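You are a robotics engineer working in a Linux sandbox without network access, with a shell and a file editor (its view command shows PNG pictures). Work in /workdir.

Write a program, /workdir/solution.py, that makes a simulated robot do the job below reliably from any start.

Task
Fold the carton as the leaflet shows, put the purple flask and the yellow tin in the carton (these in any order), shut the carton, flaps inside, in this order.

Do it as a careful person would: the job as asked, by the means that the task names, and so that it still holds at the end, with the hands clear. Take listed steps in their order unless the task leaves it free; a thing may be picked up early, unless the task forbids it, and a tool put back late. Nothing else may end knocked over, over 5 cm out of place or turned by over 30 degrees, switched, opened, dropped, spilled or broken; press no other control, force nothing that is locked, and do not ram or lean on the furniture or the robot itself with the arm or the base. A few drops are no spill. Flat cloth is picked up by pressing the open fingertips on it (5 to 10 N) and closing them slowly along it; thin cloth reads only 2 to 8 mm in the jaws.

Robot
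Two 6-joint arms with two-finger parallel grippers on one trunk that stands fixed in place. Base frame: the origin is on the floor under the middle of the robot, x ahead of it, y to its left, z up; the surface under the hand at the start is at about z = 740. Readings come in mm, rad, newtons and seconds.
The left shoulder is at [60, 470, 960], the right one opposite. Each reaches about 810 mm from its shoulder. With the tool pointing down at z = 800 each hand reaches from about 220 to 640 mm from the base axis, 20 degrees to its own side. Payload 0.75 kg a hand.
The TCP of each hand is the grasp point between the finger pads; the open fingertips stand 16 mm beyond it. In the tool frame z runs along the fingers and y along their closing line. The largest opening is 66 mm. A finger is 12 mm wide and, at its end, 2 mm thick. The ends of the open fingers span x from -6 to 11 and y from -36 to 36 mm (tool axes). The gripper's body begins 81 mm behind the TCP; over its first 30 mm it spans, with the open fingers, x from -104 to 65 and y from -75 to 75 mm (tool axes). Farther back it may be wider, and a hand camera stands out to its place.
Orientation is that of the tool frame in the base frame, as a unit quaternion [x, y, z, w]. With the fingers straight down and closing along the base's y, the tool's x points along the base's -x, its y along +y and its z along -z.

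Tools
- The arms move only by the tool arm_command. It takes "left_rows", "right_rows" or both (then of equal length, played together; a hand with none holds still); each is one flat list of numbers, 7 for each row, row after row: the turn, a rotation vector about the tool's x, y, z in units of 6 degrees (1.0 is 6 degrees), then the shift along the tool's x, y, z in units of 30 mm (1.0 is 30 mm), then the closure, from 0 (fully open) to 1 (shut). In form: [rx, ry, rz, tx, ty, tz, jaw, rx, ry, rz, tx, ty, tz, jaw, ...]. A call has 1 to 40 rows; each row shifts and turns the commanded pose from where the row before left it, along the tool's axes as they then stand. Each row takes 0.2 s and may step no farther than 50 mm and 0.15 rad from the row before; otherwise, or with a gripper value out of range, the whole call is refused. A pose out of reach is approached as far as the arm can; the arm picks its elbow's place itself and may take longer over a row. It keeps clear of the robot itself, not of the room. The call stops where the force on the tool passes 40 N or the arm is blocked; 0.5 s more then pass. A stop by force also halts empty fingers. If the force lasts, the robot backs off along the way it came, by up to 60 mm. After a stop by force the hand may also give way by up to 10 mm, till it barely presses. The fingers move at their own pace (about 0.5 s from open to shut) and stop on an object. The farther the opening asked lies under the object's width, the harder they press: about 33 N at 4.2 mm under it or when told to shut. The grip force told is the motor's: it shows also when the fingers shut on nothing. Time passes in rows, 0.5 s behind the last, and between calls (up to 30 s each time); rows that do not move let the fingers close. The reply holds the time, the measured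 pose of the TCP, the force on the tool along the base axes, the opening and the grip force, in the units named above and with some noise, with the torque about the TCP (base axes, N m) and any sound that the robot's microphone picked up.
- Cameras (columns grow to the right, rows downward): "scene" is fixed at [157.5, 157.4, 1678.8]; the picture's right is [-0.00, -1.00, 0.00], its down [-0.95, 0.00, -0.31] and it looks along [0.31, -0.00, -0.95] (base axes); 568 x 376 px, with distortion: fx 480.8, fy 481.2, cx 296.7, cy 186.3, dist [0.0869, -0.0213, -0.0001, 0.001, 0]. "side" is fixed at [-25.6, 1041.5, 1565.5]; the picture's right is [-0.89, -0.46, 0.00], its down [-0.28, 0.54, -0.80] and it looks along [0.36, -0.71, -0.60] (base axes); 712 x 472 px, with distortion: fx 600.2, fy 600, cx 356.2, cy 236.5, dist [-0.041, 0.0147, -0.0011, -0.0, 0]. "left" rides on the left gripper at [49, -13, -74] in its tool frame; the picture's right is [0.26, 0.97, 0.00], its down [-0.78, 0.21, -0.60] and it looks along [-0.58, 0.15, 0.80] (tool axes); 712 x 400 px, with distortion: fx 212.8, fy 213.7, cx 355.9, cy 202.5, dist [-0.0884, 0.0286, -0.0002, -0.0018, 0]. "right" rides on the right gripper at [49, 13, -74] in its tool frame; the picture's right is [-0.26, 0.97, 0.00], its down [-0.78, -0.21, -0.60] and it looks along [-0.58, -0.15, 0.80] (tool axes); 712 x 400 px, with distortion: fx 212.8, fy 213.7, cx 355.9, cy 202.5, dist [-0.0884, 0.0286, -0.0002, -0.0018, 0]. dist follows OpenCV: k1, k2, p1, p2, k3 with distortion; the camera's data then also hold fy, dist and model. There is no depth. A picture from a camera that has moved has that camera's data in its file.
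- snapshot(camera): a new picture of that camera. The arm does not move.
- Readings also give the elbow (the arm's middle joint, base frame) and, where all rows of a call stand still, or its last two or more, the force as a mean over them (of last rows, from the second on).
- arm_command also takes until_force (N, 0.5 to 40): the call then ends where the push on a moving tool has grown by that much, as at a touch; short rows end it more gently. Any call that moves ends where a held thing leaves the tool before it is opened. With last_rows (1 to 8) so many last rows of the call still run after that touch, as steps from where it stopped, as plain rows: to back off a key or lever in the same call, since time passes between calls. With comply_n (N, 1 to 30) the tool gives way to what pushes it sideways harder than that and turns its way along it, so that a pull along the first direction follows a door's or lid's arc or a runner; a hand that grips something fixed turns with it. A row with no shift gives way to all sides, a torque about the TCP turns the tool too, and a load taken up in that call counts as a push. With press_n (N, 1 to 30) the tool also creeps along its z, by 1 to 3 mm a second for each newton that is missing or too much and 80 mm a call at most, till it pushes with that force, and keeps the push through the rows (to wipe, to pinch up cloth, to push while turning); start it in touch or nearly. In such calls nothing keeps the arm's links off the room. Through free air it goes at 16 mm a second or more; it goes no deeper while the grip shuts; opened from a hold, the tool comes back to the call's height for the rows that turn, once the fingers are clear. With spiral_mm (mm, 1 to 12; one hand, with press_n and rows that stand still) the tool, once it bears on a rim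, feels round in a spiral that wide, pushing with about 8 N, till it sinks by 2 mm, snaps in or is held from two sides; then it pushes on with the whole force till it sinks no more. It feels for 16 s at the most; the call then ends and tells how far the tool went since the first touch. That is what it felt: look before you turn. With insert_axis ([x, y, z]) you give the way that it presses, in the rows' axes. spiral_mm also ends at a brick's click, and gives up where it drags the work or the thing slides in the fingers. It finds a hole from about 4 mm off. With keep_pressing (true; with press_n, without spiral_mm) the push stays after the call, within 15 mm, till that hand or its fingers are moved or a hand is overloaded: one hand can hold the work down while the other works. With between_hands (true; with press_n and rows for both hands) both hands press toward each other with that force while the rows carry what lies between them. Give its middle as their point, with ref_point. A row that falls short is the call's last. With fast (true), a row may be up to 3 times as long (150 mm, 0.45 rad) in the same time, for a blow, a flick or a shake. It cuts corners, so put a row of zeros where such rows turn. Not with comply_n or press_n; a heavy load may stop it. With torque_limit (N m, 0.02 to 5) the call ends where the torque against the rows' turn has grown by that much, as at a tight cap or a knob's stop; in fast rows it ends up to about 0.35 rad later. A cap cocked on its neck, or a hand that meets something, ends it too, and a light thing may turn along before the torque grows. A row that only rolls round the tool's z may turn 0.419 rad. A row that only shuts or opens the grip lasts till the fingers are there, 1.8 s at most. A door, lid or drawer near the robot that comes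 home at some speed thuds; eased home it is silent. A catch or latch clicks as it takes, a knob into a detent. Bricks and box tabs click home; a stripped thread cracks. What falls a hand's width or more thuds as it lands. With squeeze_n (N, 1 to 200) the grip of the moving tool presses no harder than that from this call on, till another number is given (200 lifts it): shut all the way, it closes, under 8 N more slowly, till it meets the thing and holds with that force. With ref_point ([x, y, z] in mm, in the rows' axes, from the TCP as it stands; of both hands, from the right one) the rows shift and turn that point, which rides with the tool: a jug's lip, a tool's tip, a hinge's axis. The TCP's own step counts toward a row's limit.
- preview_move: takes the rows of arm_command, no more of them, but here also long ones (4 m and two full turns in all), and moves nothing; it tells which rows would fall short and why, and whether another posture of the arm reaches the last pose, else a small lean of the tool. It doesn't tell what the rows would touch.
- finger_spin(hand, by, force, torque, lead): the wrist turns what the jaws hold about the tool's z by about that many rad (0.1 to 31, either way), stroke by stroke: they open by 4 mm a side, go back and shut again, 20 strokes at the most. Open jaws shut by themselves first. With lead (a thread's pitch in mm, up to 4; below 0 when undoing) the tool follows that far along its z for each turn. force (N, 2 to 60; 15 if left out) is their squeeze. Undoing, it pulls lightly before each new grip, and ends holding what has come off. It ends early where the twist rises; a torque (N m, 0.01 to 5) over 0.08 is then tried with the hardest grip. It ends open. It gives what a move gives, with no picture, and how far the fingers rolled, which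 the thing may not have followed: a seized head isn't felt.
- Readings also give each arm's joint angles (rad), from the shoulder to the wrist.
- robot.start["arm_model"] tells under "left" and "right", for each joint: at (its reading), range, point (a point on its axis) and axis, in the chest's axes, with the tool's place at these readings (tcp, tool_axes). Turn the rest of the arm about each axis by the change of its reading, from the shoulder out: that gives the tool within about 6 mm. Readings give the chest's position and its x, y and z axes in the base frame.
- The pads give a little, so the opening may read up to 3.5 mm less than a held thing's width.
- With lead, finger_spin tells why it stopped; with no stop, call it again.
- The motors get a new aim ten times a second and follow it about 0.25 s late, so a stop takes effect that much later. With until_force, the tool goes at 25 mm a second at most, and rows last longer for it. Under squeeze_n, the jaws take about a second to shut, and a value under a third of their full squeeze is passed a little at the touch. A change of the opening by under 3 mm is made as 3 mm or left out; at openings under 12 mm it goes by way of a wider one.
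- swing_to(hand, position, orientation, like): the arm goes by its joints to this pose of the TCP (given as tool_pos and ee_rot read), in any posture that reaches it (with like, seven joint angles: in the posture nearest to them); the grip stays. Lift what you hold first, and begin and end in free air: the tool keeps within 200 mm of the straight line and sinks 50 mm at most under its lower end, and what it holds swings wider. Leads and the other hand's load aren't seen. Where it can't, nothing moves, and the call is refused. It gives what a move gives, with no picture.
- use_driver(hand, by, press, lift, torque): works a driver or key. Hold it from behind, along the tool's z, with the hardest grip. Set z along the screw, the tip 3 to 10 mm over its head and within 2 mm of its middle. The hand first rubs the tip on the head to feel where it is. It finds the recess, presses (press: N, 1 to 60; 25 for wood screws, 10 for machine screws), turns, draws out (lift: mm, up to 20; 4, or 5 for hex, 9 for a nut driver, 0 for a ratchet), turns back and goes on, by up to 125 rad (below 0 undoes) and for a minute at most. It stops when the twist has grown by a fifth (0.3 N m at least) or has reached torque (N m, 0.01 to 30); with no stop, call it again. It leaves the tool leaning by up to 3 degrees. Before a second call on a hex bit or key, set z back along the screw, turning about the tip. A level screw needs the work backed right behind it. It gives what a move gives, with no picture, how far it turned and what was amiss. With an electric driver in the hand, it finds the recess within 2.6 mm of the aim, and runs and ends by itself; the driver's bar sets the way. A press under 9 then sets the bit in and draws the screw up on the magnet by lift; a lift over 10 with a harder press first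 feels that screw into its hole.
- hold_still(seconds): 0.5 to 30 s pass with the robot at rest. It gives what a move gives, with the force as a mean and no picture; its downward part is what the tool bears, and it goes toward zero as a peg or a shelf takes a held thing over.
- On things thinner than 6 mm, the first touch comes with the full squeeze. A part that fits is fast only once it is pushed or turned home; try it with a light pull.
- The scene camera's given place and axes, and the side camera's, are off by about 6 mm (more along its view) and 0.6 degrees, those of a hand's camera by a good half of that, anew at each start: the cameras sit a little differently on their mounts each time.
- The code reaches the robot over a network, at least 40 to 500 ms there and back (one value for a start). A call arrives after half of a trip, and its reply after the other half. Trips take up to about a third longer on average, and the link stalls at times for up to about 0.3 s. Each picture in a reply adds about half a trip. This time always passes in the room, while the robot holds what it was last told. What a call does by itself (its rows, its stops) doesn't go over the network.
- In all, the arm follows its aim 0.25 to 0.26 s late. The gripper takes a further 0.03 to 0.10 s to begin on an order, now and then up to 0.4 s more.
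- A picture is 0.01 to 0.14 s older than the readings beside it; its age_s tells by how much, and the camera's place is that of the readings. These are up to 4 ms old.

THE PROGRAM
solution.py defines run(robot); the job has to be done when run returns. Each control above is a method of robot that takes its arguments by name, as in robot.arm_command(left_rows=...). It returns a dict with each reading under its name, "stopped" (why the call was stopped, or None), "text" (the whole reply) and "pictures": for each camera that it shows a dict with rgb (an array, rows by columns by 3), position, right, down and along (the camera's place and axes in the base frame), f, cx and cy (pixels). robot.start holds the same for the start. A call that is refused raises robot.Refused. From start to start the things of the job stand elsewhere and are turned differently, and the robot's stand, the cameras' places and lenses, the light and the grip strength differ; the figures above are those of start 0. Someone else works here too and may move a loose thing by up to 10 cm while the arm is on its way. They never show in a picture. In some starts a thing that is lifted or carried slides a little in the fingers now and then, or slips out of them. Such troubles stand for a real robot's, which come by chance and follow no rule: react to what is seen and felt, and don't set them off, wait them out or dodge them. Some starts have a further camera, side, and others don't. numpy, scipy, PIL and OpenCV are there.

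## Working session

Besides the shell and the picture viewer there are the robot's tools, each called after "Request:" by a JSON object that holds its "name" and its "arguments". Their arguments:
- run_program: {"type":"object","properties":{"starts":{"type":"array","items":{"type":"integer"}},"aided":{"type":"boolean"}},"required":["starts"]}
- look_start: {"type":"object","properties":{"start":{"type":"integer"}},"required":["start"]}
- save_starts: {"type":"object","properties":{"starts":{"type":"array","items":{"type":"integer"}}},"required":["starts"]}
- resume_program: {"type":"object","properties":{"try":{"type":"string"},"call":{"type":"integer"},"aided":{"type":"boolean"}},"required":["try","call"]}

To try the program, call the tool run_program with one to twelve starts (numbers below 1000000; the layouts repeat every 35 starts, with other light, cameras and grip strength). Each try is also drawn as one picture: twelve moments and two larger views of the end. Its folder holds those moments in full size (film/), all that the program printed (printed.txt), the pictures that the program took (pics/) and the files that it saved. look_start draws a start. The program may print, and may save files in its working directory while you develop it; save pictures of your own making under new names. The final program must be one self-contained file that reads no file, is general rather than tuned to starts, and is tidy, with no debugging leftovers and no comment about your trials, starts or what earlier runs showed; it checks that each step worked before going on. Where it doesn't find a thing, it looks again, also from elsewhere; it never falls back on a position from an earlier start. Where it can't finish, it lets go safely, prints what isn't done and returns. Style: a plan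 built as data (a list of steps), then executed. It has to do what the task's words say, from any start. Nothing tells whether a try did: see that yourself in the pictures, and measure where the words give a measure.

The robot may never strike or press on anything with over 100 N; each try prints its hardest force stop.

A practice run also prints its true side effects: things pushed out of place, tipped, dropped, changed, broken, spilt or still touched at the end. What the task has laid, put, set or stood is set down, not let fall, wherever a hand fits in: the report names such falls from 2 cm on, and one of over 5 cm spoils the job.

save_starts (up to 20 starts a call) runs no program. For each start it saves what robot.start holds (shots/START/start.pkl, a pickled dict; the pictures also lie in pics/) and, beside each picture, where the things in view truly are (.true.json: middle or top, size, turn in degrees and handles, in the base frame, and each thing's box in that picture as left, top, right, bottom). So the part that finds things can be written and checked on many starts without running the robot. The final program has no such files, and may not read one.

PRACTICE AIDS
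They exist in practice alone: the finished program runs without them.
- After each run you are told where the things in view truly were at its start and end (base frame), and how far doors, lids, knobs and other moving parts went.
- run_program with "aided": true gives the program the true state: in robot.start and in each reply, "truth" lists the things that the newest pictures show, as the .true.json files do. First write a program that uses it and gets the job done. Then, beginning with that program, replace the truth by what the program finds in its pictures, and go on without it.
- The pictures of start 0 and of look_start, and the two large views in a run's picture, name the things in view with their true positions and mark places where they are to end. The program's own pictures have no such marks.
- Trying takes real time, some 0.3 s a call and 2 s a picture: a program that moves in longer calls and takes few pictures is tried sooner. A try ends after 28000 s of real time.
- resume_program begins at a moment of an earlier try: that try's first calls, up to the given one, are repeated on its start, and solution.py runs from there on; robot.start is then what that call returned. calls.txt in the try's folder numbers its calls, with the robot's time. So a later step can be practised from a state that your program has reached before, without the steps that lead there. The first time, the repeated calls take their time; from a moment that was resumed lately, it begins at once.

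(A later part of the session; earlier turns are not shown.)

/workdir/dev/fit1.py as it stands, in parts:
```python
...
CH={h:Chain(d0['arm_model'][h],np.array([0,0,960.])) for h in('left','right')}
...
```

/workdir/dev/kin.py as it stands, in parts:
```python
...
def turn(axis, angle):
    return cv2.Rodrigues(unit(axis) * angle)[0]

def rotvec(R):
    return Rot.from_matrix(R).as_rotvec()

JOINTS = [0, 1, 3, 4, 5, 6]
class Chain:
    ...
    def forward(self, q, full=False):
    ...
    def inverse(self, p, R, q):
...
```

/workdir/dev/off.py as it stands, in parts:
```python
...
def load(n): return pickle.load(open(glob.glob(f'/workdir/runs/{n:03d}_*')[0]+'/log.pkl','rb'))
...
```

```bash
cd /workdir; cat dev/base0.py dev/off.py dev/sheet.py dev/fit0.py; cat dev/fit1.py
```

```text
import pickle
LOG = []
def pointing(azim, tilt, roll=0.0):
    """tool z leans by tilt (deg) from straight down toward azimuth; tool -x is on top/ahead; then roll about z"""
    R = np.diag([-1., 1, -1])
    return turn([0,0,1], np.radians(azim)) @ turn([0,1,0], -np.radians(tilt)) @ R @ turn([0,0,1], np.radians(roll))

class Bot:
    def __init__(self, robot, cmd=None):
        self.robot = robot
        self.r = robot.start
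        self.cmd = {h: self.pose(h) for h in ('left', 'right')}
        self.jaw = {h: 0.0 for h in self.cmd}
        self.n = 0
        d0 = pickle.load(open('/workdir/shots/0/start.pkl', 'rb'))
        self.chain = {h: Chain(d0['arm_model'][h], np.array([0, 0, 960.])) for h in self.cmd}
    def pose(self, h):
        return np.array(self.r[h + '_tool_pos']), Rot.from_quat(self.r[h + '_ee_rot']).as_matrix()
    def q(self, h):
        return np.array(self.r[h + '_joint angles'])[JOINTS]
    def rows(self, h, poses):
        p, R = self.cmd[h]; out = []
        for p1, R1, jaw in poses:
            out += list(np.degrees(rotvec(R.T @ R1)) / 6) + list(R.T @ (p1 - p) / 30) + [jaw]
            p, R = p1, R1
        self.cmd[h] = (p, R); self.jaw[h] = jaw
        return [float(x) for x in out]
    def play(self, paths, **kw):
        n = max(len(v) for v in paths.values())
        paths = {h: v + [v[-1]] * (n - len(v)) for h, v in paths.items()}
        for h, v in paths.items():
            q = self.q(h)
            for p, R, _ in v:
                q, e = self.chain[h].inverse(p, R, q)
                if e > 1: raise RuntimeError(f'{h} unreachable {p} {q} {e}')
        for i in range(0, n, 40):
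            args = {h + '_rows': self.rows(h, v[i:i + 40]) for h, v in paths.items()}
            self.r = self.robot.arm_command(**args, **kw); self.n += 1
            LOG.append(dict(kind='move', n=self.n, cmd=dict(self.cmd), paths={h: v[i:i+40] for h, v in paths.items()}, kw=kw, r={k: v for k, v in self.r.items() if k != 'pictures'}))
            for l in self.r['text'].split('\n'):
                if not l.startswith(('left_', 'right_', 'chest', 'clock')) and 'joints allow' not in l: print('   !', l)
            if self.r['stopped']:
                print('STOPPED', self.r['stopped']); break
        return self.r
    def line(self, h, p1, R1=None, jaw=None, step=30, astep=0.12, start=None):
        p, R = start or self.cmd[h]
        p1 = np.array(p1, float); R1 = R if R1 is None else R1
        jaw = self.jaw[h] if jaw is None else jaw
        w = rotvec(R.T @ R1)
        n = int(max(1, np.ceil(np.linalg.norm(p1 - p) / step), np.ceil(np.linalg.norm(w) / astep)))
        return [(p + (p1 - p) * k / n, R @ Rot.from_rotvec(w * k / n).as_matrix(), jaw) for k in range(1, n + 1)]
    def go(self, h, p, R=None, jaw=None, step=30, **kw):
        self.play({h: self.line(h, p, R, jaw, step)}, **kw)
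        self.show(h)
    def show(self, h):
        p, R = self.pose(h)
        print(self.n, h, 't', self.r['clock'], 'cmd', self.cmd[h][0].round(1), 'err', (p - self.cmd[h][0]).round(1), np.degrees(rotvec(R @ self.cmd[h][1].T)).round(1), 'F', self.r[h + '_wrist_force'], 'q', self.q(h).round(2))
    def snap(self, cam):
        r = self.robot.snapshot(camera=cam); self.n += 1
        pic = r['pictures'][cam]
        LOG.append(dict(kind='pic', n=self.n, cam=cam, pic=pic, truth=r.get('truth'), r={k: v for k, v in self.r.items() if k != 'pictures'}))
        self.truth = r.get('truth')
        return pic
def save():
    pickle.dump(LOG, open('log.pkl', 'wb'))

def truth_frame(truth):
    t = [t for t in truth if t['name'] == 'carton'][0]
    return np.r_[t['centre'][:2], 740.], turn([0, 0, 1], np.radians(t['yaw']))
def angles(r):
    out = []
    for t in sorted(r.get('truth') or [], key=lambda t: t['name']):
        if t['name'] == 'carton': out.insert(0, f"C{t['centre']} y{t['yaw']} t{t['tilt']}")
        elif t['name'].startswith('carton') and 'now' in t and abs(t['now']) > 0.5: out.append(f"{t['name'][7:]}={t['now']:.0f}")
    return ' '.join(out)
import sys,pickle,glob,json
for f in ['kin','cam']: exec(open(f'/workdir/dev/{f}.py').read())
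from sheet import sheet
np.set_printoptions(suppress=True,precision=2,linewidth=200)
def load(n): return pickle.load(open(glob.glob(f'/workdir/runs/{n:03d}_*')[0]+'/log.pkl','rb'))
def rect(cam,o,ex,ey,xr,yr,s):
    X,Y=np.meshgrid(np.arange(xr[0],xr[1],1/s),np.arange(yr[0],yr[1],1/s))
    P=np.array(o)+X[...,None]*np.array(ex)+Y[...,None]*np.array(ey)
    uv=cam.project(P).astype(np.float32)
    return cv2.remap(cam.rgb[...,::-1].copy(),uv[...,0],uv[...,1],cv2.INTER_CUBIC)
def grid(im,xr,yr,s,d=20,col=(255,0,0)):
    o=im.copy()
    for x in range(int(np.ceil(xr[0]/d))*d,xr[1],d):
        u=int((x-xr[0])*s); cv2.line(o,(u,0),(u,im.shape[0]),col,1); cv2.putText(im,str(x),(u+1,10),0,0.35,(0,0,255),1)
    for y in range(int(np.ceil(yr[0]/d))*d,yr[1],d):
        v=int((y-yr[0])*s); cv2.line(o,(0,v),(im.shape[1],v),col,1); cv2.putText(im,str(y),(1,v-1),0,0.35,(0,0,255),1)
    return cv2.addWeighted(im,0.8,o,0.2,0)
import sys,cv2,numpy as np,glob,os
def sheet(files,out,cols=2,w=712,h=None):
    ims=[]
    for f in files:
        im=cv2.imread(f) if isinstance(f,str) else f
        s=w/im.shape[1]; im=cv2.resize(im,None,fx=s,fy=s,interpolation=cv2.INTER_AREA if s<1 else cv2.INTER_CUBIC)
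        if isinstance(f,str): cv2.putText(im,os.path.basename(f)[:-4],(5,20),0,0.6,(0,0,255),2)
        ims.append(im)
    rows=[]
    for i in range(0,len(ims),cols):
        r=ims[i:i+cols]; H=max(x.shape[0] for x in r)
        row=np.zeros((H,w*cols,3),np.uint8)
        for k,x in enumerate(r): row[:x.shape[0],k*w:k*w+x.shape[1]]=x[:,:w]
        rows.append(row)
    cv2.imwrite(out,np.vstack(rows))
if __name__=='__main__':
    run=glob.glob(f'/workdir/runs/{int(sys.argv[1]):03d}_*')[0]
    pat=sys.argv[2] if len(sys.argv)>2 else '*'
    cols=int(sys.argv[3]) if len(sys.argv)>3 else 2
    w=int(sys.argv[4]) if len(sys.argv)>4 else 712
    lo=int(sys.argv[5]) if len(sys.argv)>5 else 1
    hi=int(sys.argv[6]) if len(sys.argv)>6 else 9999
    fs=[f for f in sorted(glob.glob(f'{run}/pics/*_{pat}.png')) if lo<=int(os.path.basename(f).split('_')[0])<=hi]
    print([os.path.basename(f) for f in fs])
    sheet(fs,'/workdir/tmp/s.png',cols,w)
from off import *
exec(open('/workdir/dev/model.py').read())
from scipy.optimize import least_squares

def edge_samples(step=4.0):
    out=[]
    for name,(_,_,_,poly) in PANELS.items():
        poly=np.array(poly,float)
        for i,(a,b) in enumerate(zip(poly,np.roll(poly,-1,0))):
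            L=np.linalg.norm(b-a)
            if L<5: continue
            d=(b-a)/L; n=max(1,int((L-3)/step))
            for s in (np.arange(n)+.5)/n*(L-3)+1.5:
                p=a+d*s; nn=np.array([d[1],-d[0]])
                q=p+nn*4
                if any(cv2.pointPolygonTest(np.array(P[3],np.float32),tuple(q),False)>=0 for P in PANELS.values()): continue
                out.append((name,i,p,d,nn))
    for sg in (1,-1):
        poly=np.array([(sg*x,y) for x,y in [(27,-69),(27,-65),(63,-65),(63,-69)]][::sg],float)
        for i,(a,b) in enumerate(zip(poly,np.roll(poly,-1,0))):
            L=np.linalg.norm(b-a);d=(b-a)/L; n=max(1,int((L-3)/step))
            for s in (np.arange(n)+.5)/n*(L-3)+1.5: out.append(('slot%d'%sg,i,a+d*s,d,np.array([d[1],-d[0]])))
    return out
S=edge_samples()
SP=np.array([s[2] for s in S]);SD=np.array([s[3] for s in S]);SN=np.array([s[4] for s in S])

def classify(rgb,uv):
    f=cv2.GaussianBlur(rgb.astype(np.float32),(0,0),0.8)+3
    uv=np.round(uv).astype(int);uv=uv[(uv>=0).all(1)&(uv[:,0]<f.shape[1])&(uv[:,1]<f.shape[0])]
    c=f[uv[:,1],uv[:,0]];c=c[(c[:,0]>110)&(c[:,0]>c[:,1])&(c[:,1]>1.1*c[:,2])]
    ref=np.median(c,0) if len(c)>5 else np.array([220,185,135.])
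    f=f/ref.astype(np.float32)
    r=np.log(f[...,0]/f[...,1]);b=np.log(f[...,2]/f[...,1])
    card=(r>-0.13)&(r<0.2)&(b<0.16)&(b>-0.35)&(f[...,0]>0.45)
    table=(r<-0.2)&(f[...,1]>.3)&(b<0.42)
    return card,table,f*200

GP=np.array([(x,y) for x in range(-100,101,10) for y in range(-140,261,10) if abs(x)<70 or abs(y)<100],float)
def fit(cam,o,C,verbose=False):
    card,table,f=classify(cam.rgb,cam.project(o+np.c_[GP,0*GP[:,0]]@C.T))
    card=card.astype(np.float32);table=table.astype(np.float32)
    feat=(f[...,0]-0.5*f[...,1]).astype(np.float32)
    p0,R0=cam.p.copy(),cam.R.copy()
    def setx(x):
        cam.R=R0@Rot.from_rotvec(x[3:]).as_matrix().T; cam.p=p0+x[:3]
    W=lambda P,z: o+np.c_[P,np.broadcast_to(z,len(P))]@C.T
    x=np.zeros(6)
    for h,N in [(4,22),(4,14),(3,10),(2,9),(1,9),(1,6),(.5,10),(.5,10)]:
        setx(x)
        facing=((cam.p-W(SP,0))*(np.c_[SN,0*SN[:,0]]@C.T)).sum(1)>0
        z=np.where(facing,0,THICK);P=W(SP,z)
        uv=cam.project(P);t=cam.project(W(SP+SD,z))-uv;t/=np.linalg.norm(t,axis=1)[:,None]+1e-9
        n=np.c_[t[:,1],-t[:,0]];n*=np.sign(((cam.project(W(SP+SN,z))-uv)*n).sum(1))[:,None]
        k=np.arange(-N-5,N+6)*h
        L=(uv[:,None]+n[:,None]*k[None,:,None]).astype(np.float32)
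        g=lambda im:cv2.remap(im,L[...,0],L[...,1],cv2.INTER_LINEAR,borderValue=0)
        c,tb,ft=g(card),g(table),g(feat)
        M=2*N+1
        ins=sum(c[:,j:j+M] for j in range(0,3))/3; outs=sum(tb[:,j:j+M] for j in range(8,11))/3
        grad=ft[:,4:4+M]-ft[:,6:6+M]
        sc=np.maximum(grad,0)*(ins>.6)*(outs>.6)*np.exp(-.3*(np.arange(-N,N+1)/N)**2)
        j=sc.argmax(1);I=np.arange(len(j));ok=(sc[I,j]>3)&(j>0)&(j<M-1)&(((P-cam.p)@cam.R[2])>20)
        j=np.clip(j,1,M-2);a,b_,c_=grad[I,j-1],grad[I,j],grad[I,j+1]
        off=(j-N+np.clip(.5*(a-c_)/np.minimum(a-2*b_+c_,-1e-6),-1,1))*h
        tgt=uv+n*off[:,None]
        def res(x):
            setx(x);return np.r_[((cam.project(P[ok])-tgt[ok])*n[ok]).sum(1)/max(h*1.5,.7),x[:3]/15,x[3:]/.07]
        r=least_squares(res,x,loss='cauchy',x_scale=[10]*3+[.05]*3);x=r.x
    setx(x);e=((cam.project(P)-tgt)*n).sum(1)
    cov=np.linalg.inv(r.jac.T@r.jac)
    return dict(x=x,ok=ok,e=e,tgt=tgt,z=z,n2=n,cov=cov,uv=cam.project(P))
def frame(truth):
    t=[t for t in truth if t['name']=='carton'][0]
    return np.r_[t['centre'][:2],740.],turn([0,0,1],np.radians(t['yaw']))
if __name__=='__main__':
    out={};ims=[]
    for st in [4,19,12,7]:
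        L=pickle.load(open(f'/workdir/runs/006_start{st}/log.pkl','rb'));out[st]=[]
        for e in L:
            if e['kind']=='pic' and e['cam'] in('left','right'):
                cam=Camera(e['pic']);o,C=frame(e['truth']);p0,R0=cam.p.copy(),cam.R.copy()
                r=fit(cam,o,C);r.update(p=cam.p,R=cam.R,p0=p0,R0=R0,o=o,C=C,r=e['r'],cam=e['cam'],n=e['n'],K=cam.K,dist=cam.dist);out[st].append(r)
                if st==99: print(e['n'],e['cam'],o[:2],r['ok'].sum(),'med %.2f'%np.median(np.abs(r['e'][r['ok']])),r['x'][:3].round(1),np.degrees(r['x'][3:]).round(1),np.sqrt(np.diag(r['cov'])[:3]).round(1))
                if e['n']%30==5:
                    im=cam.rgb[...,::-1].copy()
                    for u,k in zip(r['uv'],r['ok']):
                        if abs(u).max()<2000: cv2.circle(im,tuple(np.round(u).astype(int).tolist()),1,(0,0,255) if k else (255,0,0),-1)
                    ims.append(im)
    import collections
    acc=collections.defaultdict(list)
    for st in out:
        for r in out[st]:
            cam=Camera(dict(rgb=0,position=r['p'],right=r['R'][0],down=r['R'][1],along=r['R'][2],f=r['K'][0,0],fy=r['K'][1,1],cx=r['K'][0,2],cy=r['K'][1,2],dist=r['dist']))
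            W=lambda P: r['o']+np.c_[P,r['z']]@r['C'].T
            sc=((cam.project(W(SP+SN))-cam.project(W(SP)))*r['n2']).sum(1)
            for i in np.where(r['ok']&(sc>0.8)&(abs(r['e'])<4))[0]: acc[S[i][:2]].append((-r['e'][i]/sc[i],r['z'][i]))
    for k,v in sorted(acc.items()):
        v=np.array(v);m=v[:,1]>0
        print(k,len(v),'top %.2f bottom %.2f'%(np.median(v[m,0]) if m.any() else 9,np.median(v[~m,0]) if (~m).any() else 9),end=' ; ')
    pickle.dump(out,open('/workdir/tmp/cal.pkl','wb'))
    sheet(ims[:9],'/workdir/tmp/s.png',3,520)
from off import *
from scipy.optimize import least_squares
cal=pickle.load(open('/workdir/tmp/cal.pkl','rb'))
d0=pickle.load(open('/workdir/shots/0/start.pkl','rb'))
CH={h:Chain(d0['arm_model'][h],np.array([0,0,960.])) for h in('left','right')}
def grav(ch,q):
    p,R,J,pts=ch.forward(q,True)
    ax=J[3:].T; sh,el,wr=pts[1],pts[2],pts[4]
    ms=[(1,.8,sh+.74*(el-sh)),(2,.79,el+.35*(wr-el)),(3,.32,el+.84*(wr-el)),(4,.41,wr+R[:,2]*47),(5,.75,wr+R[:,2]*95-R[:,0]*12)]
    return np.array([sum(np.dot(ax[j],np.cross(c-pts[j],[0,0,-9.81*m]))/1000 for k,m,c in ms if k>=j) for j in range(6)])
if __name__=='__main__':
  RES={}
  for st in cal:
    L=pickle.load(open(f'/workdir/runs/006_start{st}/log.pkl','rb'))
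    for h in CH:
        ch=CH[h];D=[e for e in cal[st] if e['cam']==h and e['ok'].sum()>45]
        for e in D:
            e['q']=np.array(e['r'][h+'_joint angles'])[JOINTS];e['g']=grav(ch,e['q'])
            mv=[m for m in L if m['n']==e['n']-1][0];qc,_=ch.inverse(*mv['cmd'][h],e['q']);qb,_=ch.inverse(*mv['paths'][h][max(-2,-len(mv['paths'][h]))][:2],qc);e['s']=np.tanh((qc-qb)/.01)
            p,R=ch.forward(e['q']);e['mp']=R.T@(e['p0']-p);e['mR']=e['R0']@R
            e['W']=np.linalg.cholesky(np.linalg.inv(e['cov']*.25+np.diag([.3**2]*3+[.001**2]*3))).T
        def pred(x,e):
            p,R=ch.forward(e['q']+x[:6]+np.radians([0,-.025,.06,.1,.05,0])*e['g']+x[6:12]*e['g']+x[12:18]*e['s'])
            return p+R@(e['mp']+x[18:21]),Rot.from_rotvec(x[21:24]).as_matrix()@e['mR']@R.T
        def err(x,e):
            p,R=pred(x,e);Z=turn([0,0,1],x[26]+1e-12)
            return np.r_[p-(e['o']+Z@(e['p']-e['o'])+[x[24],x[25],0]),rotvec(R.T@e['R']@Z.T)]
        for use in ([0,0],):
            sig=np.r_[[.04]*6,np.array([.01,.01,.01,.05,.05,.05])*max(use[0],1e-4),np.ones(6)*.02*max(use[1],1e-4),[3]*3,[.006]*3,.4,.4,.005]
            r=least_squares(lambda z:np.concatenate([e['W']@err(z*sig,e) for e in D]+[z]),np.zeros(27),loss='soft_l1');x=r.x*sig
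            E=np.array([err(x,e) for e in D if np.sqrt(np.trace(e['cov'][:3,:3]))<2])
            print(st,h,len(D),use,'cost %.0f'%r.cost,'rms',np.sqrt((E[:,:3]**2).mean(0)).round(1),np.degrees(np.sqrt((E[:,3:]**2).mean(0))).round(2))
            RES[st,h]=(x,D[0]['mp'],D[0]['mR'])
            if use[1]: print('      off',np.degrees(x[:6]).round(1),'flex',np.degrees(x[6:12]).round(2),'play',np.degrees(x[12:18]).round(1),'mount',x[18:21].round(1),np.degrees(x[21:24]).round(1))
  pickle.dump(RES,open('/workdir/tmp/res.pkl','wb'))
```

View /workdir/start0/pics/000_scene.png

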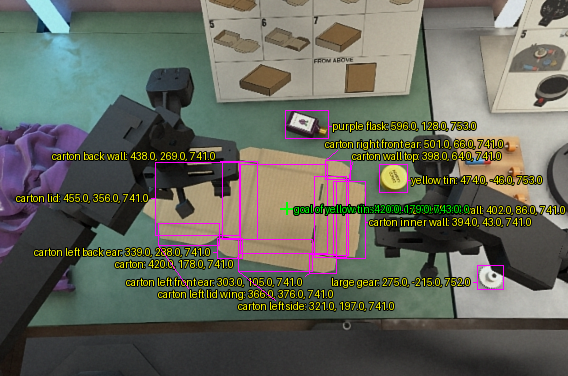

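```bash
cd /workdir; ls start0/pics shots/4 shots/4/pics pics | head -50; python3 - <<'E'
import json,glob
t=json.load(open(glob.glob('shots/4/pics/*scene.true.json')[0]))
for x in (t if isinstance(t,list) else t.get('things',t)): print(x)
E
cat runs/005_start4/calls.txt | head -5; ls runs/005_start4 runs/005_start4/film
```

```text
pics:

shots/4:
pics
start.pkl

shots/4/pics:
000_left.json
000_left.png
000_left.true.json
000_right.json
000_right.png
000_right.true.json
000_scene.json
000_scene.png
000_scene.true.json
000_side.json
000_side.png
000_side.true.json

start0/pics:
000_left.json
000_left.png
000_right.json
000_right.png
000_scene.json
000_scene.png
000_side.json
000_side.png
{'name': 'carton', 'centre': [344.0, -38.0, 741.0], 'size': [163.0, 148.0, 3.0], 'yaw': 6.0, 'tilt': 0, 'foot_top_z': [740.0, 743.0], 'box': [263, 175, 335, 253]}
{'name': 'purple flask', 'centre': [524.0, 21.0, 753.0], 'size': [42.0, 87.0, 26.0], 'yaw': 123.0, 'tilt': 0, 'foot_top_z': [740.0, 766.0], 'box': [281, 116, 305, 153]}
{'name': 'carton inside', 'top': [344.0, -36.0, 743.0], 'size': [136.0, 111.0], 'yaw': 6.0}
{'name': 'yellow tin', 'centre': [525.0, -186.0, 753.0], 'size': [53.0, 53.0, 26.0], 'yaw': -146.0, 'tilt': 0, 'foot_top_z': [740.0, 766.0], 'box': [366, 143, 391, 167]}
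{'name': 'carton lid', 'centre': [324.0, 142.0, 741.0], 'moves': 'turns', 'axis': [0.99, 0.11, 0.0], 'pivot': [332.0, 74.0, 741.0], 'now': 0.0, 'shut_open': [90.0, 0.0], 'box': [188, 171, 258, 239]}
{'name': 'carton back wall', 'centre': [334.0, 55.0, 741.0], 'moves': 'turns', 'axis': [0.99, 0.11, 0.0], 'pivot': [336.0, 36.0, 741.0], 'now': -0.0, 'shut_open': [90.0, 0.0], 'box': [246, 173, 274, 243]}
{'name': 'carton right lid wing', 'centre': [414.0, 155.0, 741.0], 'handles': [[421.0, 164.0, 741.0]], 'moves': 'turns', 'axis': [0.11, -0.99, 0.0], 'pivot': [400.0, 151.0, 741.0], 'now': 0.0, 'shut_open': [90.0, 0.0], 'box': [248, 164, 256, 174]}
{'name': 'carton left lid wing', 'centre': [233.0, 135.0, 741.0], 'handles': [[224.0, 142.0, 741.0]], 'moves': 'turns', 'axis': [-0.11, 0.99, 0.0], 'pivot': [247.0, 134.0, 741.0], 'now': 0.0, 'shut_open': [90.0, 0.0], 'box': [191, 231, 244, 249]}
{'name': 'carton right back ear', 'centre': [434.0, 65.0, 741.0], 'handles': [[428.0, 81.0, 741.0]], 'moves': 'turns', 'axis': [0.99, 0.11, 0.0], 'pivot': [437.0, 44.0, 741.0], 'now': 0.0, 'shut_open': [90.0, 0.0], 'box': [256, 160, 277, 174]}
{'name': 'carton lid flap', 'centre': [314.0, 225.0, 741.0], 'handles': [[314.0, 233.0, 741.0]], 'moves': 'turns', 'axis': [0.99, 0.11, 0.0], 'pivot': [316.0, 211.0, 741.0], 'now': 0.0, 'shut_open': [90.0, 0.0], 'box': [177, 170, 196, 228]}
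{'name': 'carton inner wall', 'centre': [360.0, -175.0, 741.0], 'handles': [[361.0, -185.0, 741.0]], 'moves': 'turns', 'axis': [-0.99, -0.11, 0.0], 'pivot': [358.0, -156.0, 741.0], 'now': 0.0, 'shut_open': [90.0, 0.0], 'box': [345, 188, 369, 255]}
{'name': 'carton left back ear', 'centre': [234.0, 43.0, 741.0], 'handles': [[240.0, 59.0, 741.0]], 'moves': 'turns', 'axis': [0.99, 0.11, 0.0], 'pivot': [236.0, 21.0, 741.0], 'now': 0.0, 'shut_open': [90.0, 0.0], 'box': [243, 241, 264, 258]}
{'name': 'carton wall top', 'centre': [357.0, -153.0, 741.0], 'moves': 'turns', 'axis': [-0.99, -0.11, 0.0], 'pivot': [357.0, -149.0, 741.0], 'now': 0.0, 'shut_open': [90.0, 0.0], 'box': [343, 187, 353, 254]}
{'name': 'carton front wall', 'centre': [355.0, -130.0, 741.0], 'moves': 'turns', 'axis': [-0.99, -0.11, 0.0], 'pivot': [353.0, -111.0, 741.0], 'now': -0.0, 'shut_open': [90.0, 0.0], 'box': [326, 184, 351, 255]}
{'name': 'carton left front ear', 'centre': [255.0, -143.0, 741.0], 'handles': [[265.0, -159.0, 741.0]], 'moves': 'turns', 'axis': [-0.99, -0.11, 0.0], 'pivot': [252.0, -120.0, 741.0], 'now': 0.0, 'shut_open': [90.0, 0.0], 'box': [323, 254, 345, 270]}
{'name': 'battery cell', 'centre': [350.0, -372.0, 752.0], 'size': [50.0, 14.0, 15.0], 'yaw': -90.0, 'tilt': 3, 'foot_top_z': [745.0, 760.0], 'box': [431, 241, 452, 253]}
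1 3.7 s arm_command
2 3.9 s snapshot
3 5.8 s arm_command
4 7.2 s arm_command
5 8.3 s arm_command
runs/005_start4:
calls.txt
film
film.png
log.pkl
pics
printed.txt
solution.py

runs/005_start4/film:
00_0s.png
01_4s.png
02_9s.png
03_9s.png
04_16s.png
05_21s.png
06_26s.png
07_31s.png
08_38s.png
09_38s.png
10_45s.png
11_45s.png
```

```bash
cd /workdir/dev; cat fit6.py | head -60; cat e2.py; tail -40 ../runs/005_start4/printed.txt | cut -c1-220
```

```text
from fit1 import *
np.set_printoptions(precision=2)
rows=[]
for st in [4,12]:
    L=pickle.load(open(f'/workdir/runs/007_start{st}/log.pkl','rb'))
    for h in CH:
        for e in L:
            q=np.array(e['r'][h+'_joint angles'])[JOINTS];qc,_=CH[h].inverse(*e['cmd'][h],q)
            J=CH[h].forward(q,True)[2].copy();J[:3]/=1000
            rows.append((J,q-qc,grav(CH[h],q),np.r_[e['r'][h+'_wrist_force'],e['r'][h+'_wrist_torque']]))
J,E,G,W=[np.array(x) for x in zip(*rows)]
def report(name,M):
    A=np.concatenate([M*E[:,None,:],M*G[:,None,:]],2)[:,:3].reshape(-1,12)
    c=np.linalg.lstsq(A,W[:,:3].ravel(),rcond=1e-6)[0];print(name,'rms %.2f'%np.std(A@c-W[:,:3].ravel()),c[:6].round(0),c[6:])
report('full',np.linalg.inv(J.transpose(0,2,1)))
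report('lin',np.linalg.pinv(J[:,:3].transpose(0,2,1)))
M=np.zeros((len(J),3,6));M[:,:,:3]=np.linalg.inv(J[:,:3,:3].transpose(0,2,1));report('three',M)
for lam in (.01,.03,.1):
  for s in (1,.3,.1,3):
    S=np.diag([1,1,1,s,s,s]);Js=S@J;report(f'damp {lam} {s}',S@np.linalg.inv(Js@Js.transpose(0,2,1)+lam**2*np.eye(6))@Js)
def run(robot):
    b = Bot(robot)
    o, C = truth_frame(robot.start['truth'])
    def tcp(P, R, tip): return o + C @ np.array(P, float) - R @ np.array(tip, float)
    try:
        RL = C @ pointing(-90, 35); tl = [9, 0, 16]
        RR = C @ turn([0, 1, 0], np.radians(10)) @ pointing(90, 28); tr = [9, -33, 16]
        print('far finger', RR @ np.array([0, -33, 0]))
        b.play({'left': b.line('left', tcp([0, 140, 150], RL, tl), RL, 1), 'right': b.line('right', tcp([135, -80, 120], RR, tr), RR, 0)})
        b.snap('scene')
        b.play({'left': b.line('left', tcp([20, 50, 30], RL, tl)), 'right': b.line('right', tcp([135, -25, 30], RR, tr))})
        for z in (10, 0, -10, -20):
            b.go('left', tcp([20, 50, z], RL, tl), step=5)
        for z in (10, 0, -10):
            b.go('right', tcp([135, -25, z], RR, tr), step=5)
        b.snap('right'); b.snap('side')
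        for x, z in [(128, -10), (120, -10), (112, -8), (110, 0), (108, 8), (106, 14), (102, 20), (95, 24), (85, 26), (75, 26), (65, 26), (85, 26), (110, 26)]:
            b.go('right', tcp([x, -25, z], RR, tr), step=3)
            print('    ', x, z, angles(b.r))
            if (x, z) in [(112, -8), (106, 14), (75, 26)]: b.snap('right')
        b.snap('side')
        for k in range(3):
            b.r = robot.hold_still(seconds=3); print(angles(b.r))
    finally:
        save()
far finger [32.32062481  3.39703455 -5.73038986]
4 left t 7.2 cmd [358.5  15.6 768.3] err [-0.5  0.5  4.4] [-0.  -0.1 -0.1] F [-6.8, 8.8, 6.0] q [ 0.87  0.69  1.69  0.96  0.4  -1.44]
5 left t 8.3 cmd [358.5  15.6 758.3] err [-0.6  0.3  5.8] [-0.1 -0.1  0.2] F [-6.4, 8.4, 6.8] q [ 0.87  0.71  1.69  1.    0.39 -1.47]
6 left t 9.3 cmd [358.5  15.6 748.3] err [ 1.4 -2.1 11.2] [-0.5 -0.4 -0. ] F [-7.0, 10.0, 11.5] q [ 0.87  0.73  1.68  1.05  0.38 -1.52]
7 left t 10.4 cmd [358.5  15.6 738.3] err [ 3.6 -5.6 20.7] [-1.7 -1.   0.1] F [-7.6, 11.4, 20.2] q [ 0.87  0.74  1.67  1.1   0.37 -1.58]
8 right t 11.8 cmd [451.7 -51.4 773.8] err [ 0.1 -1.9  2.7] [-0.3  0.2  0.2] F [-12.7, -9.8, 4.8] q [ 0.65  0.94  1.12  0.59  1.05 -1.27]
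9 right t 12.9 cmd [451.7 -51.4 763.8] err [ 1.1 -1.   6. ] [-0.  -0.1  0.1] F [-15.1, -12.7, 8.6] q [ 0.65  0.95  1.11  0.59  1.04 -1.28]
10 right t 14.0 cmd [451.7 -51.4 753.8] err [ 3.1 -0.3 15.7] [ 0.3 -0.1 -0.2] F [-22.0, -20.0, 18.6] q [ 0.65  0.96  1.1   0.6   1.03 -1.28]
13 right t 15.6 cmd [444.7 -52.1 753.8] err [ 9.8  0.2 15.4] [ 1.  -0.7 -0.3] F [7.6, 0.4, 13.7] q [ 0.65  0.95  1.13  0.61  1.01 -1.3 ]
     128 -10 C[349.0, -45.0, 741.0] y7.0 t0
14 right t 16.9 cmd [436.8 -53.  753.8] err [16.2  0.7 14.9] [ 1.6 -2.2 -0.5] F [20.7, 10.4, 7.2] q [ 0.65  0.92  1.18  0.62  0.96 -1.33]
     120 -10 C[349.0, -45.0, 741.0] y7.0 t0
15 right t 18.1 cmd [428.8 -53.8 755.8] err [18.8 -0.7 12.8] [ 1.5 -2.2 -0.7] F [20.7, 9.8, 5.8] q [ 0.65  0.91  1.22  0.63  0.94 -1.34]
     112 -8 C[349.0, -45.0, 741.0] y7.0 t0
17 right t 19.6 cmd [426.8 -54.  763.8] err [16.7 -2.3  5.3] [ 1.2 -1.8 -0.6] F [21.3, 10.8, 0.5] q [ 0.65  0.9   1.23  0.63  0.94 -1.34]
     110 0 C[349.0, -45.0, 741.0] y6.0 t0
18 right t 20.8 cmd [424.8 -54.2 771.8] err [15.5 -5.2 -2.5] [ 0.4 -1.4 -0.9] F [20.5, 10.3, -3.4] q [ 0.65  0.88  1.25  0.62  0.94 -1.33]
     108 8 C[346.0, -46.0, 741.0] y5.0 t0
19 right t 22.1 cmd [422.8 -54.4 777.8] err [14.5 -8.3 -8.3] [-0.3 -0.9 -1.1] F [20.7, 8.1, -6.4] q [ 0.65  0.88  1.26  0.61  0.95 -1.31]
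     106 14 C[343.0, -47.0, 741.0] y4.0 t0
21 right t 23.6 cmd [418.9 -54.8 783.8] err [ 15.1 -11.3 -12.3] [-0.6 -0.5 -1.3] F [22.5, 7.9, -7.9] q [ 0.65  0.86  1.29  0.61  0.95 -1.31]
     102 20 C[340.0, -47.0, 741.0] y2.0 t0 right side=3
22 right t 24.8 cmd [411.9 -55.6 787.8] err [ 17.1 -14.8 -13.9] [-1.1 -0.2 -1.4] F [24.8, 7.3, -8.0] q [ 0.65  0.84  1.32  0.61  0.94 -1.31]
     95 24 C[336.0, -47.0, 741.0] y0.0 t0 right side=7
23 right t 26.2 cmd [402.  -56.6 789.8] err [ 20.7 -18.9 -13.2] [-1.4 -0.3 -2. ] F [26.0, 5.4, -7.8] q [ 0.66  0.81  1.37  0.61  0.92 -1.31]
     85 26 C[332.0, -47.0, 741.0] y-3.0 t0 right side=10
24 right t 27.7 cmd [392.  -57.7 789.8] err [ 25.1 -21.8 -12. ] [-1.3 -0.6 -2.5] F [26.8, 4.2, -6.3] q [ 0.66  0.78  1.42  0.62  0.89 -1.31]
     75 26 C[328.0, -46.0, 741.0] y-6.0 t0 right side=13
26 right t 29.3 cmd [382.1 -58.7 789.8] err [ 29.6 -23.7 -10.5] [-1.4 -0.9 -3.1] F [28.7, 1.5, -6.3] q [ 0.66  0.76  1.47  0.63  0.87 -1.32]
     65 26 C[324.0, -45.0, 741.0] y-8.0 t0 right side=15
27 right t 31.4 cmd [402.  -56.6 789.8] err [-0.7  0.4  2.6] [ 0.1 -0.3  0.4] F [-13.0, -9.0, 3.2] q [ 0.7   0.77  1.4   0.64  0.92 -1.31]
     85 26 C[325.0, -45.0, 741.0] y-8.0 t0
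28 right t 33.9 cmd [426.8 -54.  789.8] err [-1.5 -0.2  2.3] [ 0.2 -0.2  0.3] F [-14.2, -9.1, 3.0] q [ 0.68  0.83  1.27  0.61  0.99 -1.29]
     110 26 C[325.0, -45.0, 741.0] y-8.0 t0
C[326.0, -44.0, 741.0] y-8.0 t0
C[327.0, -44.0, 741.0] y-8.0 t0
C[327.0, -44.0, 741.0] y-8.0 t0
```

```bash
cd /workdir/dev; cat > fit7.py <<'E'
from fit1 import *
np.set_printoptions(precision=2)
L=pickle.load(open(f'/workdir/runs/005_start4/log.pkl','rb'))
for h in CH:
  for e in L:
    if e['kind']!='move': continue
    q=np.array(e['r'][h+'_joint angles'])[JOINTS];qc,_=CH[h].inverse(*e['cmd'][h],q)
    J=CH[h].forward(q,True)[2].copy();J[:3]/=1000
    W=np.r_[e['r'][h+'_wrist_force'],e['r'][h+'_wrist_torque']]
    if h=='right' or e['n']<10 or e['n']>20: print(h[0],e['n'],((q-qc)*1000).round(0),(J.T@W).round(2))
E
python3 fit7.py; python3 fit6.py | head -5
```

```text
l 1 [  5. -20.  -1.  -6.  -4.   6.] [ 0.01 -2.44 -2.37  0.3  -0.28 -0.07]
l 3 [ -0. -18.  15.  -6.  -1.   9.] [ 1.14 -0.43  3.12 -0.35  1.89 -0.06]
l 4 [ -0. -12.   6. -12.   2.  11.] [ 0.7  -0.97  2.6  -0.39  1.56 -0.1 ]
l 5 [  2. -15.   7. -14.   1.  18.] [ 0.68 -1.4   2.22 -0.32  1.5  -0.09]
l 6 [  2. -24.   3. -15.   4.  19.] [ 0.46 -3.56  1.49 -0.19  1.58 -0.04]
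l 7 [  2. -40.   5.  -0.   5.   6.] [ 0.34 -8.01 -0.57  0.1   1.65 -0.03]
l 8 [  2. -40.   3.   2.   5.   6.] [ 0.62 -7.11 -0.4   0.12  1.57 -0.01]
l 9 [  2. -40.   3.   2.   3.   6.] [ 0.47 -7.01 -0.34  0.09  1.57 -0.02]
l 21 [ 12. -37.  -2.   5.   3.   6.] [ 2.4  -7.19 -1.43  0.42  1.42  0.06]
l 22 [ 16. -37.  -2.   5.   5.   6.] [ 2.86 -7.59 -2.04  0.51  1.44  0.03]
l 23 [ 19. -37.  -2.   5.   7.   6.] [ 3.37 -7.35 -1.67  0.54  1.69  0.08]
l 24 [ 21. -37.  -2.   5.  10.   6.] [ 3.56 -8.   -1.89  0.6   1.81  0.09]
l 26 [ 21. -37.  -2.   5.  12.   6.] [ 3.01 -7.31 -0.86  0.47  1.89  0.14]
l 27 [ 21. -37.  -2.   7.  10.   6.] [ 3.39 -6.63 -1.66  0.54  2.1   0.05]
l 28 [ 21. -37.  -2.   7.   8.   6.] [ 3.3  -7.16 -2.46  0.58  1.83 -0.01]
r 1 [-0. -4.  1. -4.  2.  5.] [ 2.46  1.23  4.4  -0.38  3.   -0.02]
r 3 [ -4. -10.   7.  -4.   9.  -6.] [ 1.99  1.01  4.31 -0.46  3.58 -0.07]
r 4 [-4. -8.  7. -4.  7. -6.] [ 1.07  0.44  3.29 -0.47  2.87 -0.04]
r 5 [-4. -8.  5. -4.  7. -6.] [ 1.48  0.38  3.16 -0.38  2.82 -0.09]
r 6 [-4. -8.  5. -4.  7. -6.] [ 0.98  0.02  2.64 -0.4   2.49 -0.09]
r 7 [-2. -8.  5. -4.  5. -6.] [ 1.19  0.49  2.71 -0.39  2.35 -0.11]
r 8 [-2. -5.  1. -5. 10.  3.] [ 1.63  0.5   3.91 -0.45  3.4  -0.04]
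r 9 [ -2. -11.  -2.  -5.  12.   4.] [ 1.38 -0.95  3.92 -0.48  3.9   0.01]
r 10 [ -4. -26.  -5.  -6.  24.  15.] [ 0.92 -5.13  3.75 -0.45  5.11  0.18]
r 13 [-11. -15. -23.  -0.  20.   5.] [-3.07 -8.87 -5.86  0.58 -1.43  0.04]
r 14 [-17. -14. -25.   2.  -3. -13.] [-4.37 -8.63 -9.67  0.79 -4.7  -0.3 ]
r 15 [-22.  -7. -32.  -2.  -3. -12.] [-4.53 -7.76 -9.27  0.55 -4.65 -0.38]
r 17 [-21.   4. -27.   1.  -8. -17.] [-4.51 -5.04 -8.22  0.46 -4.89 -0.29]
r 18 [-23.  15. -23.  -4. -12. -14.] [-4.63 -3.   -7.17  0.16 -5.17 -0.19]
r 19 [-25.  24. -20.  -8. -12.  -8.] [-5.62 -1.04 -5.88 -0.28 -5.06 -0.03]
r 21 [-30.  30. -19. -12.  -9.  -7.] [-6.29 -0.27 -5.78 -0.47 -5.17 -0.01]
r 22 [-37.  33. -20. -17.  -4.  -3.] [-7.05 -0.03 -5.9  -0.78 -5.05 -0.07]
r 23 [-46.  32. -19. -25.  -4.   3.] [-8.13 -0.09 -6.03 -1.16 -5.21 -0.1 ]
r 24 [-54.  27. -16. -28.  -7.   4.] [-8.85 -0.82 -6.49 -1.2  -5.3  -0.06]
r 26 [-62.  26. -20. -33.  -8.   9.] [-10.48  -0.77  -6.52  -1.61  -5.55  -0.07]
r 27 [ 1. -6.  2. -1.  1. -2.] [ 2.12  0.66  4.2  -0.32  2.74  0.01]
r 28 [-0. -9. 10.  1. -2. -7.] [ 2.39  0.91  4.35 -0.25  2.99  0.02]
full rms 1.91 [ 77. 121. 169.  12.   7. -14.] [ 0.   -0.19 -0.16  0.89  0.29 11.01]
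lin rms 2.72 [194.  98. 444. 377. 197.  -0.] [-0.   -0.15 -0.62 -2.53  3.85  0.02]
three rms 3.07 [ 81.  85. 218.  -0.   0.   0.] [ 0.   -0.12 -0.24  0.    0.    0.  ]
damp 0.01 1 rms 1.91 [ 77. 121. 170.  12.   7. -14.] [-0.   -0.19 -0.16  0.89  0.29 11.09]
damp 0.01 0.3 rms 1.91 [ 77. 121. 170.  12.   7. -14.] [-0.   -0.19 -0.16  0.9   0.29 11.28]
```

```bash
cd /workdir/dev; cat > arm0.py <<'E'
import pickle
LOG = []
HANDS = ('left', 'right')
STIFF = np.array([150, 265, 240, 55, 90, 15.])
SAG = np.array([0, 2.4, 1.5, 5, 2, 0]) / 1000
BAND = np.array([3, 8, 4, 3, 4.6, 3.8]) / 1000
BAND_LOAD = np.array([0, 1.2, 1, 0, 0, 0]) / 1000
FLEX = np.radians([0, -.025, .06, .1, .05, 0])
X, Y, Z = np.eye(3)
def rot(axis, deg): return turn(axis, math.radians(deg))
def pointing(azim, tilt, roll=0.0):
    return rot(Z, azim) @ rot(Y, -tilt) @ np.diag([-1., 1, -1]) @ rot(Z, roll)

def weight(ch, q):
    p, R, J, pts = ch.forward(q, True)
    sh, el, wr = pts[1], pts[2], pts[4]
    ms = [(1, .8, sh + .74 * (el - sh)), (2, .79, el + .35 * (wr - el)), (3, .32, el + .84 * (wr - el)), (4, .41, wr + R[:, 2] * 47), (5, .75, wr + R[:, 2] * 95 - R[:, 0] * 12)]
    g = np.zeros(6)
    for j in range(6):
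        m = sum(m * (c - pts[j]) for k, m, c in ms if k >= j)
        g[j] = -9.81e-3 * (J[3, j] * m[1] - J[4, j] * m[0])
    return g

class Arm:
    def __init__(self, name, chain):
        self.name, self.chain = name, chain
        self.offset = np.zeros(6); self.way = np.zeros(6); self.jaw = 0.; self.force = np.zeros(3); self.tip = np.zeros(3)
    def pose(self, q=None):
        q = self.q if q is None else q
        return self.chain.forward(q + self.offset + FLEX * weight(self.chain, q))
    def solve(self, p, R, q):
        qt, miss = self.chain.inverse(p, R, q + self.offset)
        g = weight(self.chain, qt - self.offset)
        return qt - self.offset - FLEX * g, g, miss

class Bot:
    def __init__(self, robot, state=None):
        self.robot = robot; self.n = 0
        d0 = pickle.load(open('/workdir/shots/0/start.pkl', 'rb'))
        self.arm = {h: Arm(h, Chain(d0['arm_model'][h], np.array([0, 0, 960.]))) for h in HANDS}
        self.truth = robot.start.get('truth')
        if state:
            self.n = state['n']
            for h in HANDS: self.arm[h].__dict__.update(state[h])
        else:
            self.take(robot.start)
    def keep(self):
        pickle.dump(dict(n=self.n, **{h: self.arm[h].__dict__ for h in HANDS}), open(f'state{self.n}.pkl', 'wb'))
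    def take(self, r):
        self.r = r; self.truth = r.get('truth') or self.truth
        for h, a in self.arm.items():
            a.q = np.array(r[h + '_joint angles'])[JOINTS]
        for l in r['text'].split('\n') if self.n else []:
            if not l.startswith(('left_', 'right_', 'chest', 'clock')) and 'joints allow' not in l: print('   !', l[:200])
    def swing(self, h, p, R):
        a = self.arm[h]
        q, g, miss = a.solve(p, R, a.q); assert miss < 1, (h, miss, q)
        a.command = a.chain.forward(q); a.aim = q; a.goal = (p, R); a.way = np.sign(q - a.q); a.force = np.zeros(3)
        self.n += 1
        self.take(self.robot.swing_to(hand=h, position=a.command[0].tolist(), orientation=Rot.from_matrix(a.command[1]).as_quat().tolist(), like=np.insert(q, 2, 0).tolist()))
    def path(self, h, P, R=None, tip=None, jaw=None, force=None, step=20, astep=.08, rest=0):
        """rows that carry the tool point tip to P"""
        a = self.arm[h]; p0, R0 = a.goal
        R = R0 if R is None else R; a.tip = tip = a.tip if tip is None else np.array(tip, float)
        jaw = a.jaw if jaw is None else jaw; force = a.force if force is None else np.array(force, float)
        P0 = p0 + R0 @ tip; w = rotvec(R0.T @ R)
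        n = int(max(1, np.ceil(np.linalg.norm(P - P0) / step), np.ceil(np.linalg.norm(w) / astep), np.ceil(np.linalg.norm(force - a.force) / 3)))
        rows = []
        for k in range(1, n + 1):
            Rk = R0 @ Rot.from_rotvec(w * k / n).as_matrix(); pk = P0 + (P - P0) * k / n - Rk @ tip
            q, g, miss = a.solve(pk, Rk, a.aim); assert miss < 1, (h, 'unreachable', pk, q)
            a.way = np.clip(a.way + (q - a.aim) / .0007, -1, 1); a.aim = q
            F = (a.force + (force - a.force) * k / n)
            J = a.chain.forward(q, True)[2]
            a.load = J.T @ np.r_[F / 1000, np.cross(Rk @ tip, F) / 1000]
            a.qc = q - SAG * g + (BAND + BAND_LOAD * np.abs(g)) * a.way + a.load / STIFF
            pc, Rc = a.chain.forward(a.qc); p1, R1 = a.command
            rows.append([*np.degrees(rotvec(R1.T @ Rc)) / 6, *(R1.T @ (pc - p1) / 30), a.jaw + (jaw - a.jaw) * k / n])
            a.command = (pc, Rc)
        a.goal = (pk, Rk); a.jaw = jaw; a.force = force
        return rows + [[0] * 6 + [jaw]] * rest
    def play(self, rows, **kw):
        n = max(len(v) for v in rows.values())
        rows = {h: v + [[0] * 6 + [v[-1][6]]] * (n - len(v)) for h, v in rows.items()}
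        for i in range(0, n, 40):
            self.n += 1
            self.take(self.robot.arm_command(**{h + '_rows': [float(x) for r in v[i:i + 40] for x in r] for h, v in rows.items()}, **kw))
            LOG.append(dict(kind='move', n=self.n, arms={h: {k: v for k, v in a.__dict__.items() if k != 'chain'} for h, a in self.arm.items()}, r=self.r))
            if self.r['stopped']: raise RuntimeError('STOPPED ' + self.r['stopped'])
        self.keep()
    def felt(self, h):
        a = self.arm[h]; p, R, J, _ = a.chain.forward(a.q, True)
        Jt = (J[:3] + np.cross(J[3:].T, R @ a.tip).T) / 1000
        tau = STIFF * (a.aim - a.q) + a.load; s = np.array([.3, .7, .5, .15, .2, .1])
        return np.linalg.lstsq(Jt.T / s[:, None], tau / s, rcond=None)[0]
    def snap(self, cam):
        r = self.robot.snapshot(camera=cam); self.n += 1
        pic = r['pictures'][cam]; self.truth = r.get('truth') or self.truth
        LOG.append(dict(kind='pic', n=self.n, cam=cam, pic=pic, truth=r.get('truth'), r={k: v for k, v in self.r.items() if k != 'pictures'}))
        self.keep()
        return pic
    def frame(self):
        t = [t for t in self.truth if t['name'] == 'carton']
        if t: self.o, self.C = np.r_[t[0]['centre'][:2], 740.], rot(Z, t[0]['yaw'])
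        return self.o, self.C
    def show(self, h, tag=''):
        a = self.arm[h]; p, R = a.pose(); o, C = self.o, self.C
        f = lambda v: '(' + ' '.join('%.1f' % x for x in v) + ')'
        print(self.n, h[0], tag, 'aim', f(C.T @ (a.goal[0] + a.goal[1] @ a.tip - o)), 'err', f(C.T @ (p + R @ a.tip - a.goal[0] - a.goal[1] @ a.tip)), 'F', f(C.T @ self.felt(h)), angles(self.truth))
def save():
    pickle.dump(LOG, open('log.pkl', 'wb'))
SHORT = {'right side': 's+', 'left side': 's-', 'right front ear': 'fe+', 'left front ear': 'fe-', 'right back ear': 'be+', 'left back ear': 'be-', 'front wall': 'fr', 'wall top': 'top', 'inner wall': 'in', 'back wall': 'bk', 'lid': 'lid', 'right lid wing': 'w+', 'left lid wing': 'w-', 'lid flap': 'fl'}
def angles(truth):
    out = []
    for t in sorted(truth or [], key=lambda t: t['name']):
        if t['name'] == 'carton': out.insert(0, "C%.0f,%.0f,%.0f y%.0f t%.0f" % (*t['centre'], t['yaw'], t['tilt']))
        elif t['name'].startswith('carton') and 'now' in t and abs(t['now']) > 0.5: out.append(f"{SHORT[t['name'][7:]]}={t['now']:.0f}")
    return ' '.join(out)
E
cat > e5.py <<'E'
def run(robot):
    b = Bot(robot); o, C = b.frame()
    RES = pickle.load(open('/workdir/tmp/res.pkl', 'rb'))
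    for h in HANDS: b.arm[h].offset = RES[4, h][0][:6]
    W = lambda *P: b.o + b.C @ np.array(P, float)
    try:
        RL = C @ pointing(-90, 40); tl = [8, 0, 16]
        RR = C @ rot(Y, 10) @ pointing(90, 12, 180)
        tr = [-3, 33 * np.sign((C.T @ RR)[0, 1]), 16]
        b.swing('left', W(0, 150, 170), RL); b.swing('right', W(90, -60, 150), RR)
        b.play({'left': b.path('left', W(0, 55, 20), tip=tl, jaw=0), 'right': b.path('right', W(126, -20, 20), tip=tr)})
        b.snap('scene'); b.show('left'); b.show('right')
        b.play({'left': b.path('left', W(0, 55, 2.8), step=4) + b.path('left', W(0, 55, 2.8), force=[0, 0, -10]),
                'right': b.path('right', W(126, -20, 0), step=4) + b.path('right', W(126, -20, 0), force=[0, 0, -1.5])})
        b.show('left'); b.show('right')
        def arc(th, r=38, pre=3, below=1.4, tan=0):
            c, s = np.cos(np.radians(th)), np.sin(np.radians(th))
            return b.path('right', W(81.5 + r * c + 1.4 * s, -20, 1.4 + r * s - below), force=C @ (pre * np.array([-c, 0, -s]) + tan * np.array([-s, 0, c])), step=3)
        b.play({'right': b.path('right', W(119.5, -20, 0), force=[0, 0, -.5], step=2) + arc(0)}); b.show('right'); b.snap('right')
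        for th in (5, 10, 20, 30, 45):
            b.play({'right': arc(th)}); b.show('right', th)
        b.snap('right'); b.snap('left'); b.show('left')
        b.play({'right': b.path('right', W(128, -20, 22), force=[0, 0, 0], step=3)}); b.show('right', 'free')
        b.snap('side')
        b.take(robot.hold_still(seconds=3)); b.show('right', 'later')
    finally:
        save()
E
cat kin.py arm0.py e5.py > ../solution.py; python3 - <<'E'
import pickle,numpy as np
R=pickle.load(open('/workdir/tmp/res.pkl','rb'))
for k,v in R.items(): print(k,np.degrees(v[0][:6]).round(1),v[0][18:21].round(1))
E
```

```text
(4, 'left') [-0.4  0.7 -1.   2.   0.4  0.9] [ 2.9  0.1 -0.1]
(4, 'right') [ 1.   0.6 -0.3 -2.9 -0.4  3.3] [-2.   3.  -5.5]
(19, 'left') [-1.8  0.1 -0.   3.9  1.2 -2.5] [-6.2  4.8  4.9]
(19, 'right') [-0.2  0.5 -0.4  0.3  0.4 -1.3] [-5.5 -3.9  3.5]
(12, 'left') [ 0.7  0.4 -0.2 -2.5  0.1  2.2] [ 0.9 -0.9 -2.8]
(12, 'right') [ 2.1  0.   0.  -4.2 -2.1  0.3] [ 2.1  2.7 -3.7]
(7, 'left') [ 0.4  0.4 -0.2 -1.2 -0.2  2.1] [-1.5 -1.6  2.8]
(7, 'right') [ 0.   0.6 -0.7 -0.2  0.9 -2.4] [-7.1 -1.6  5.9]
```

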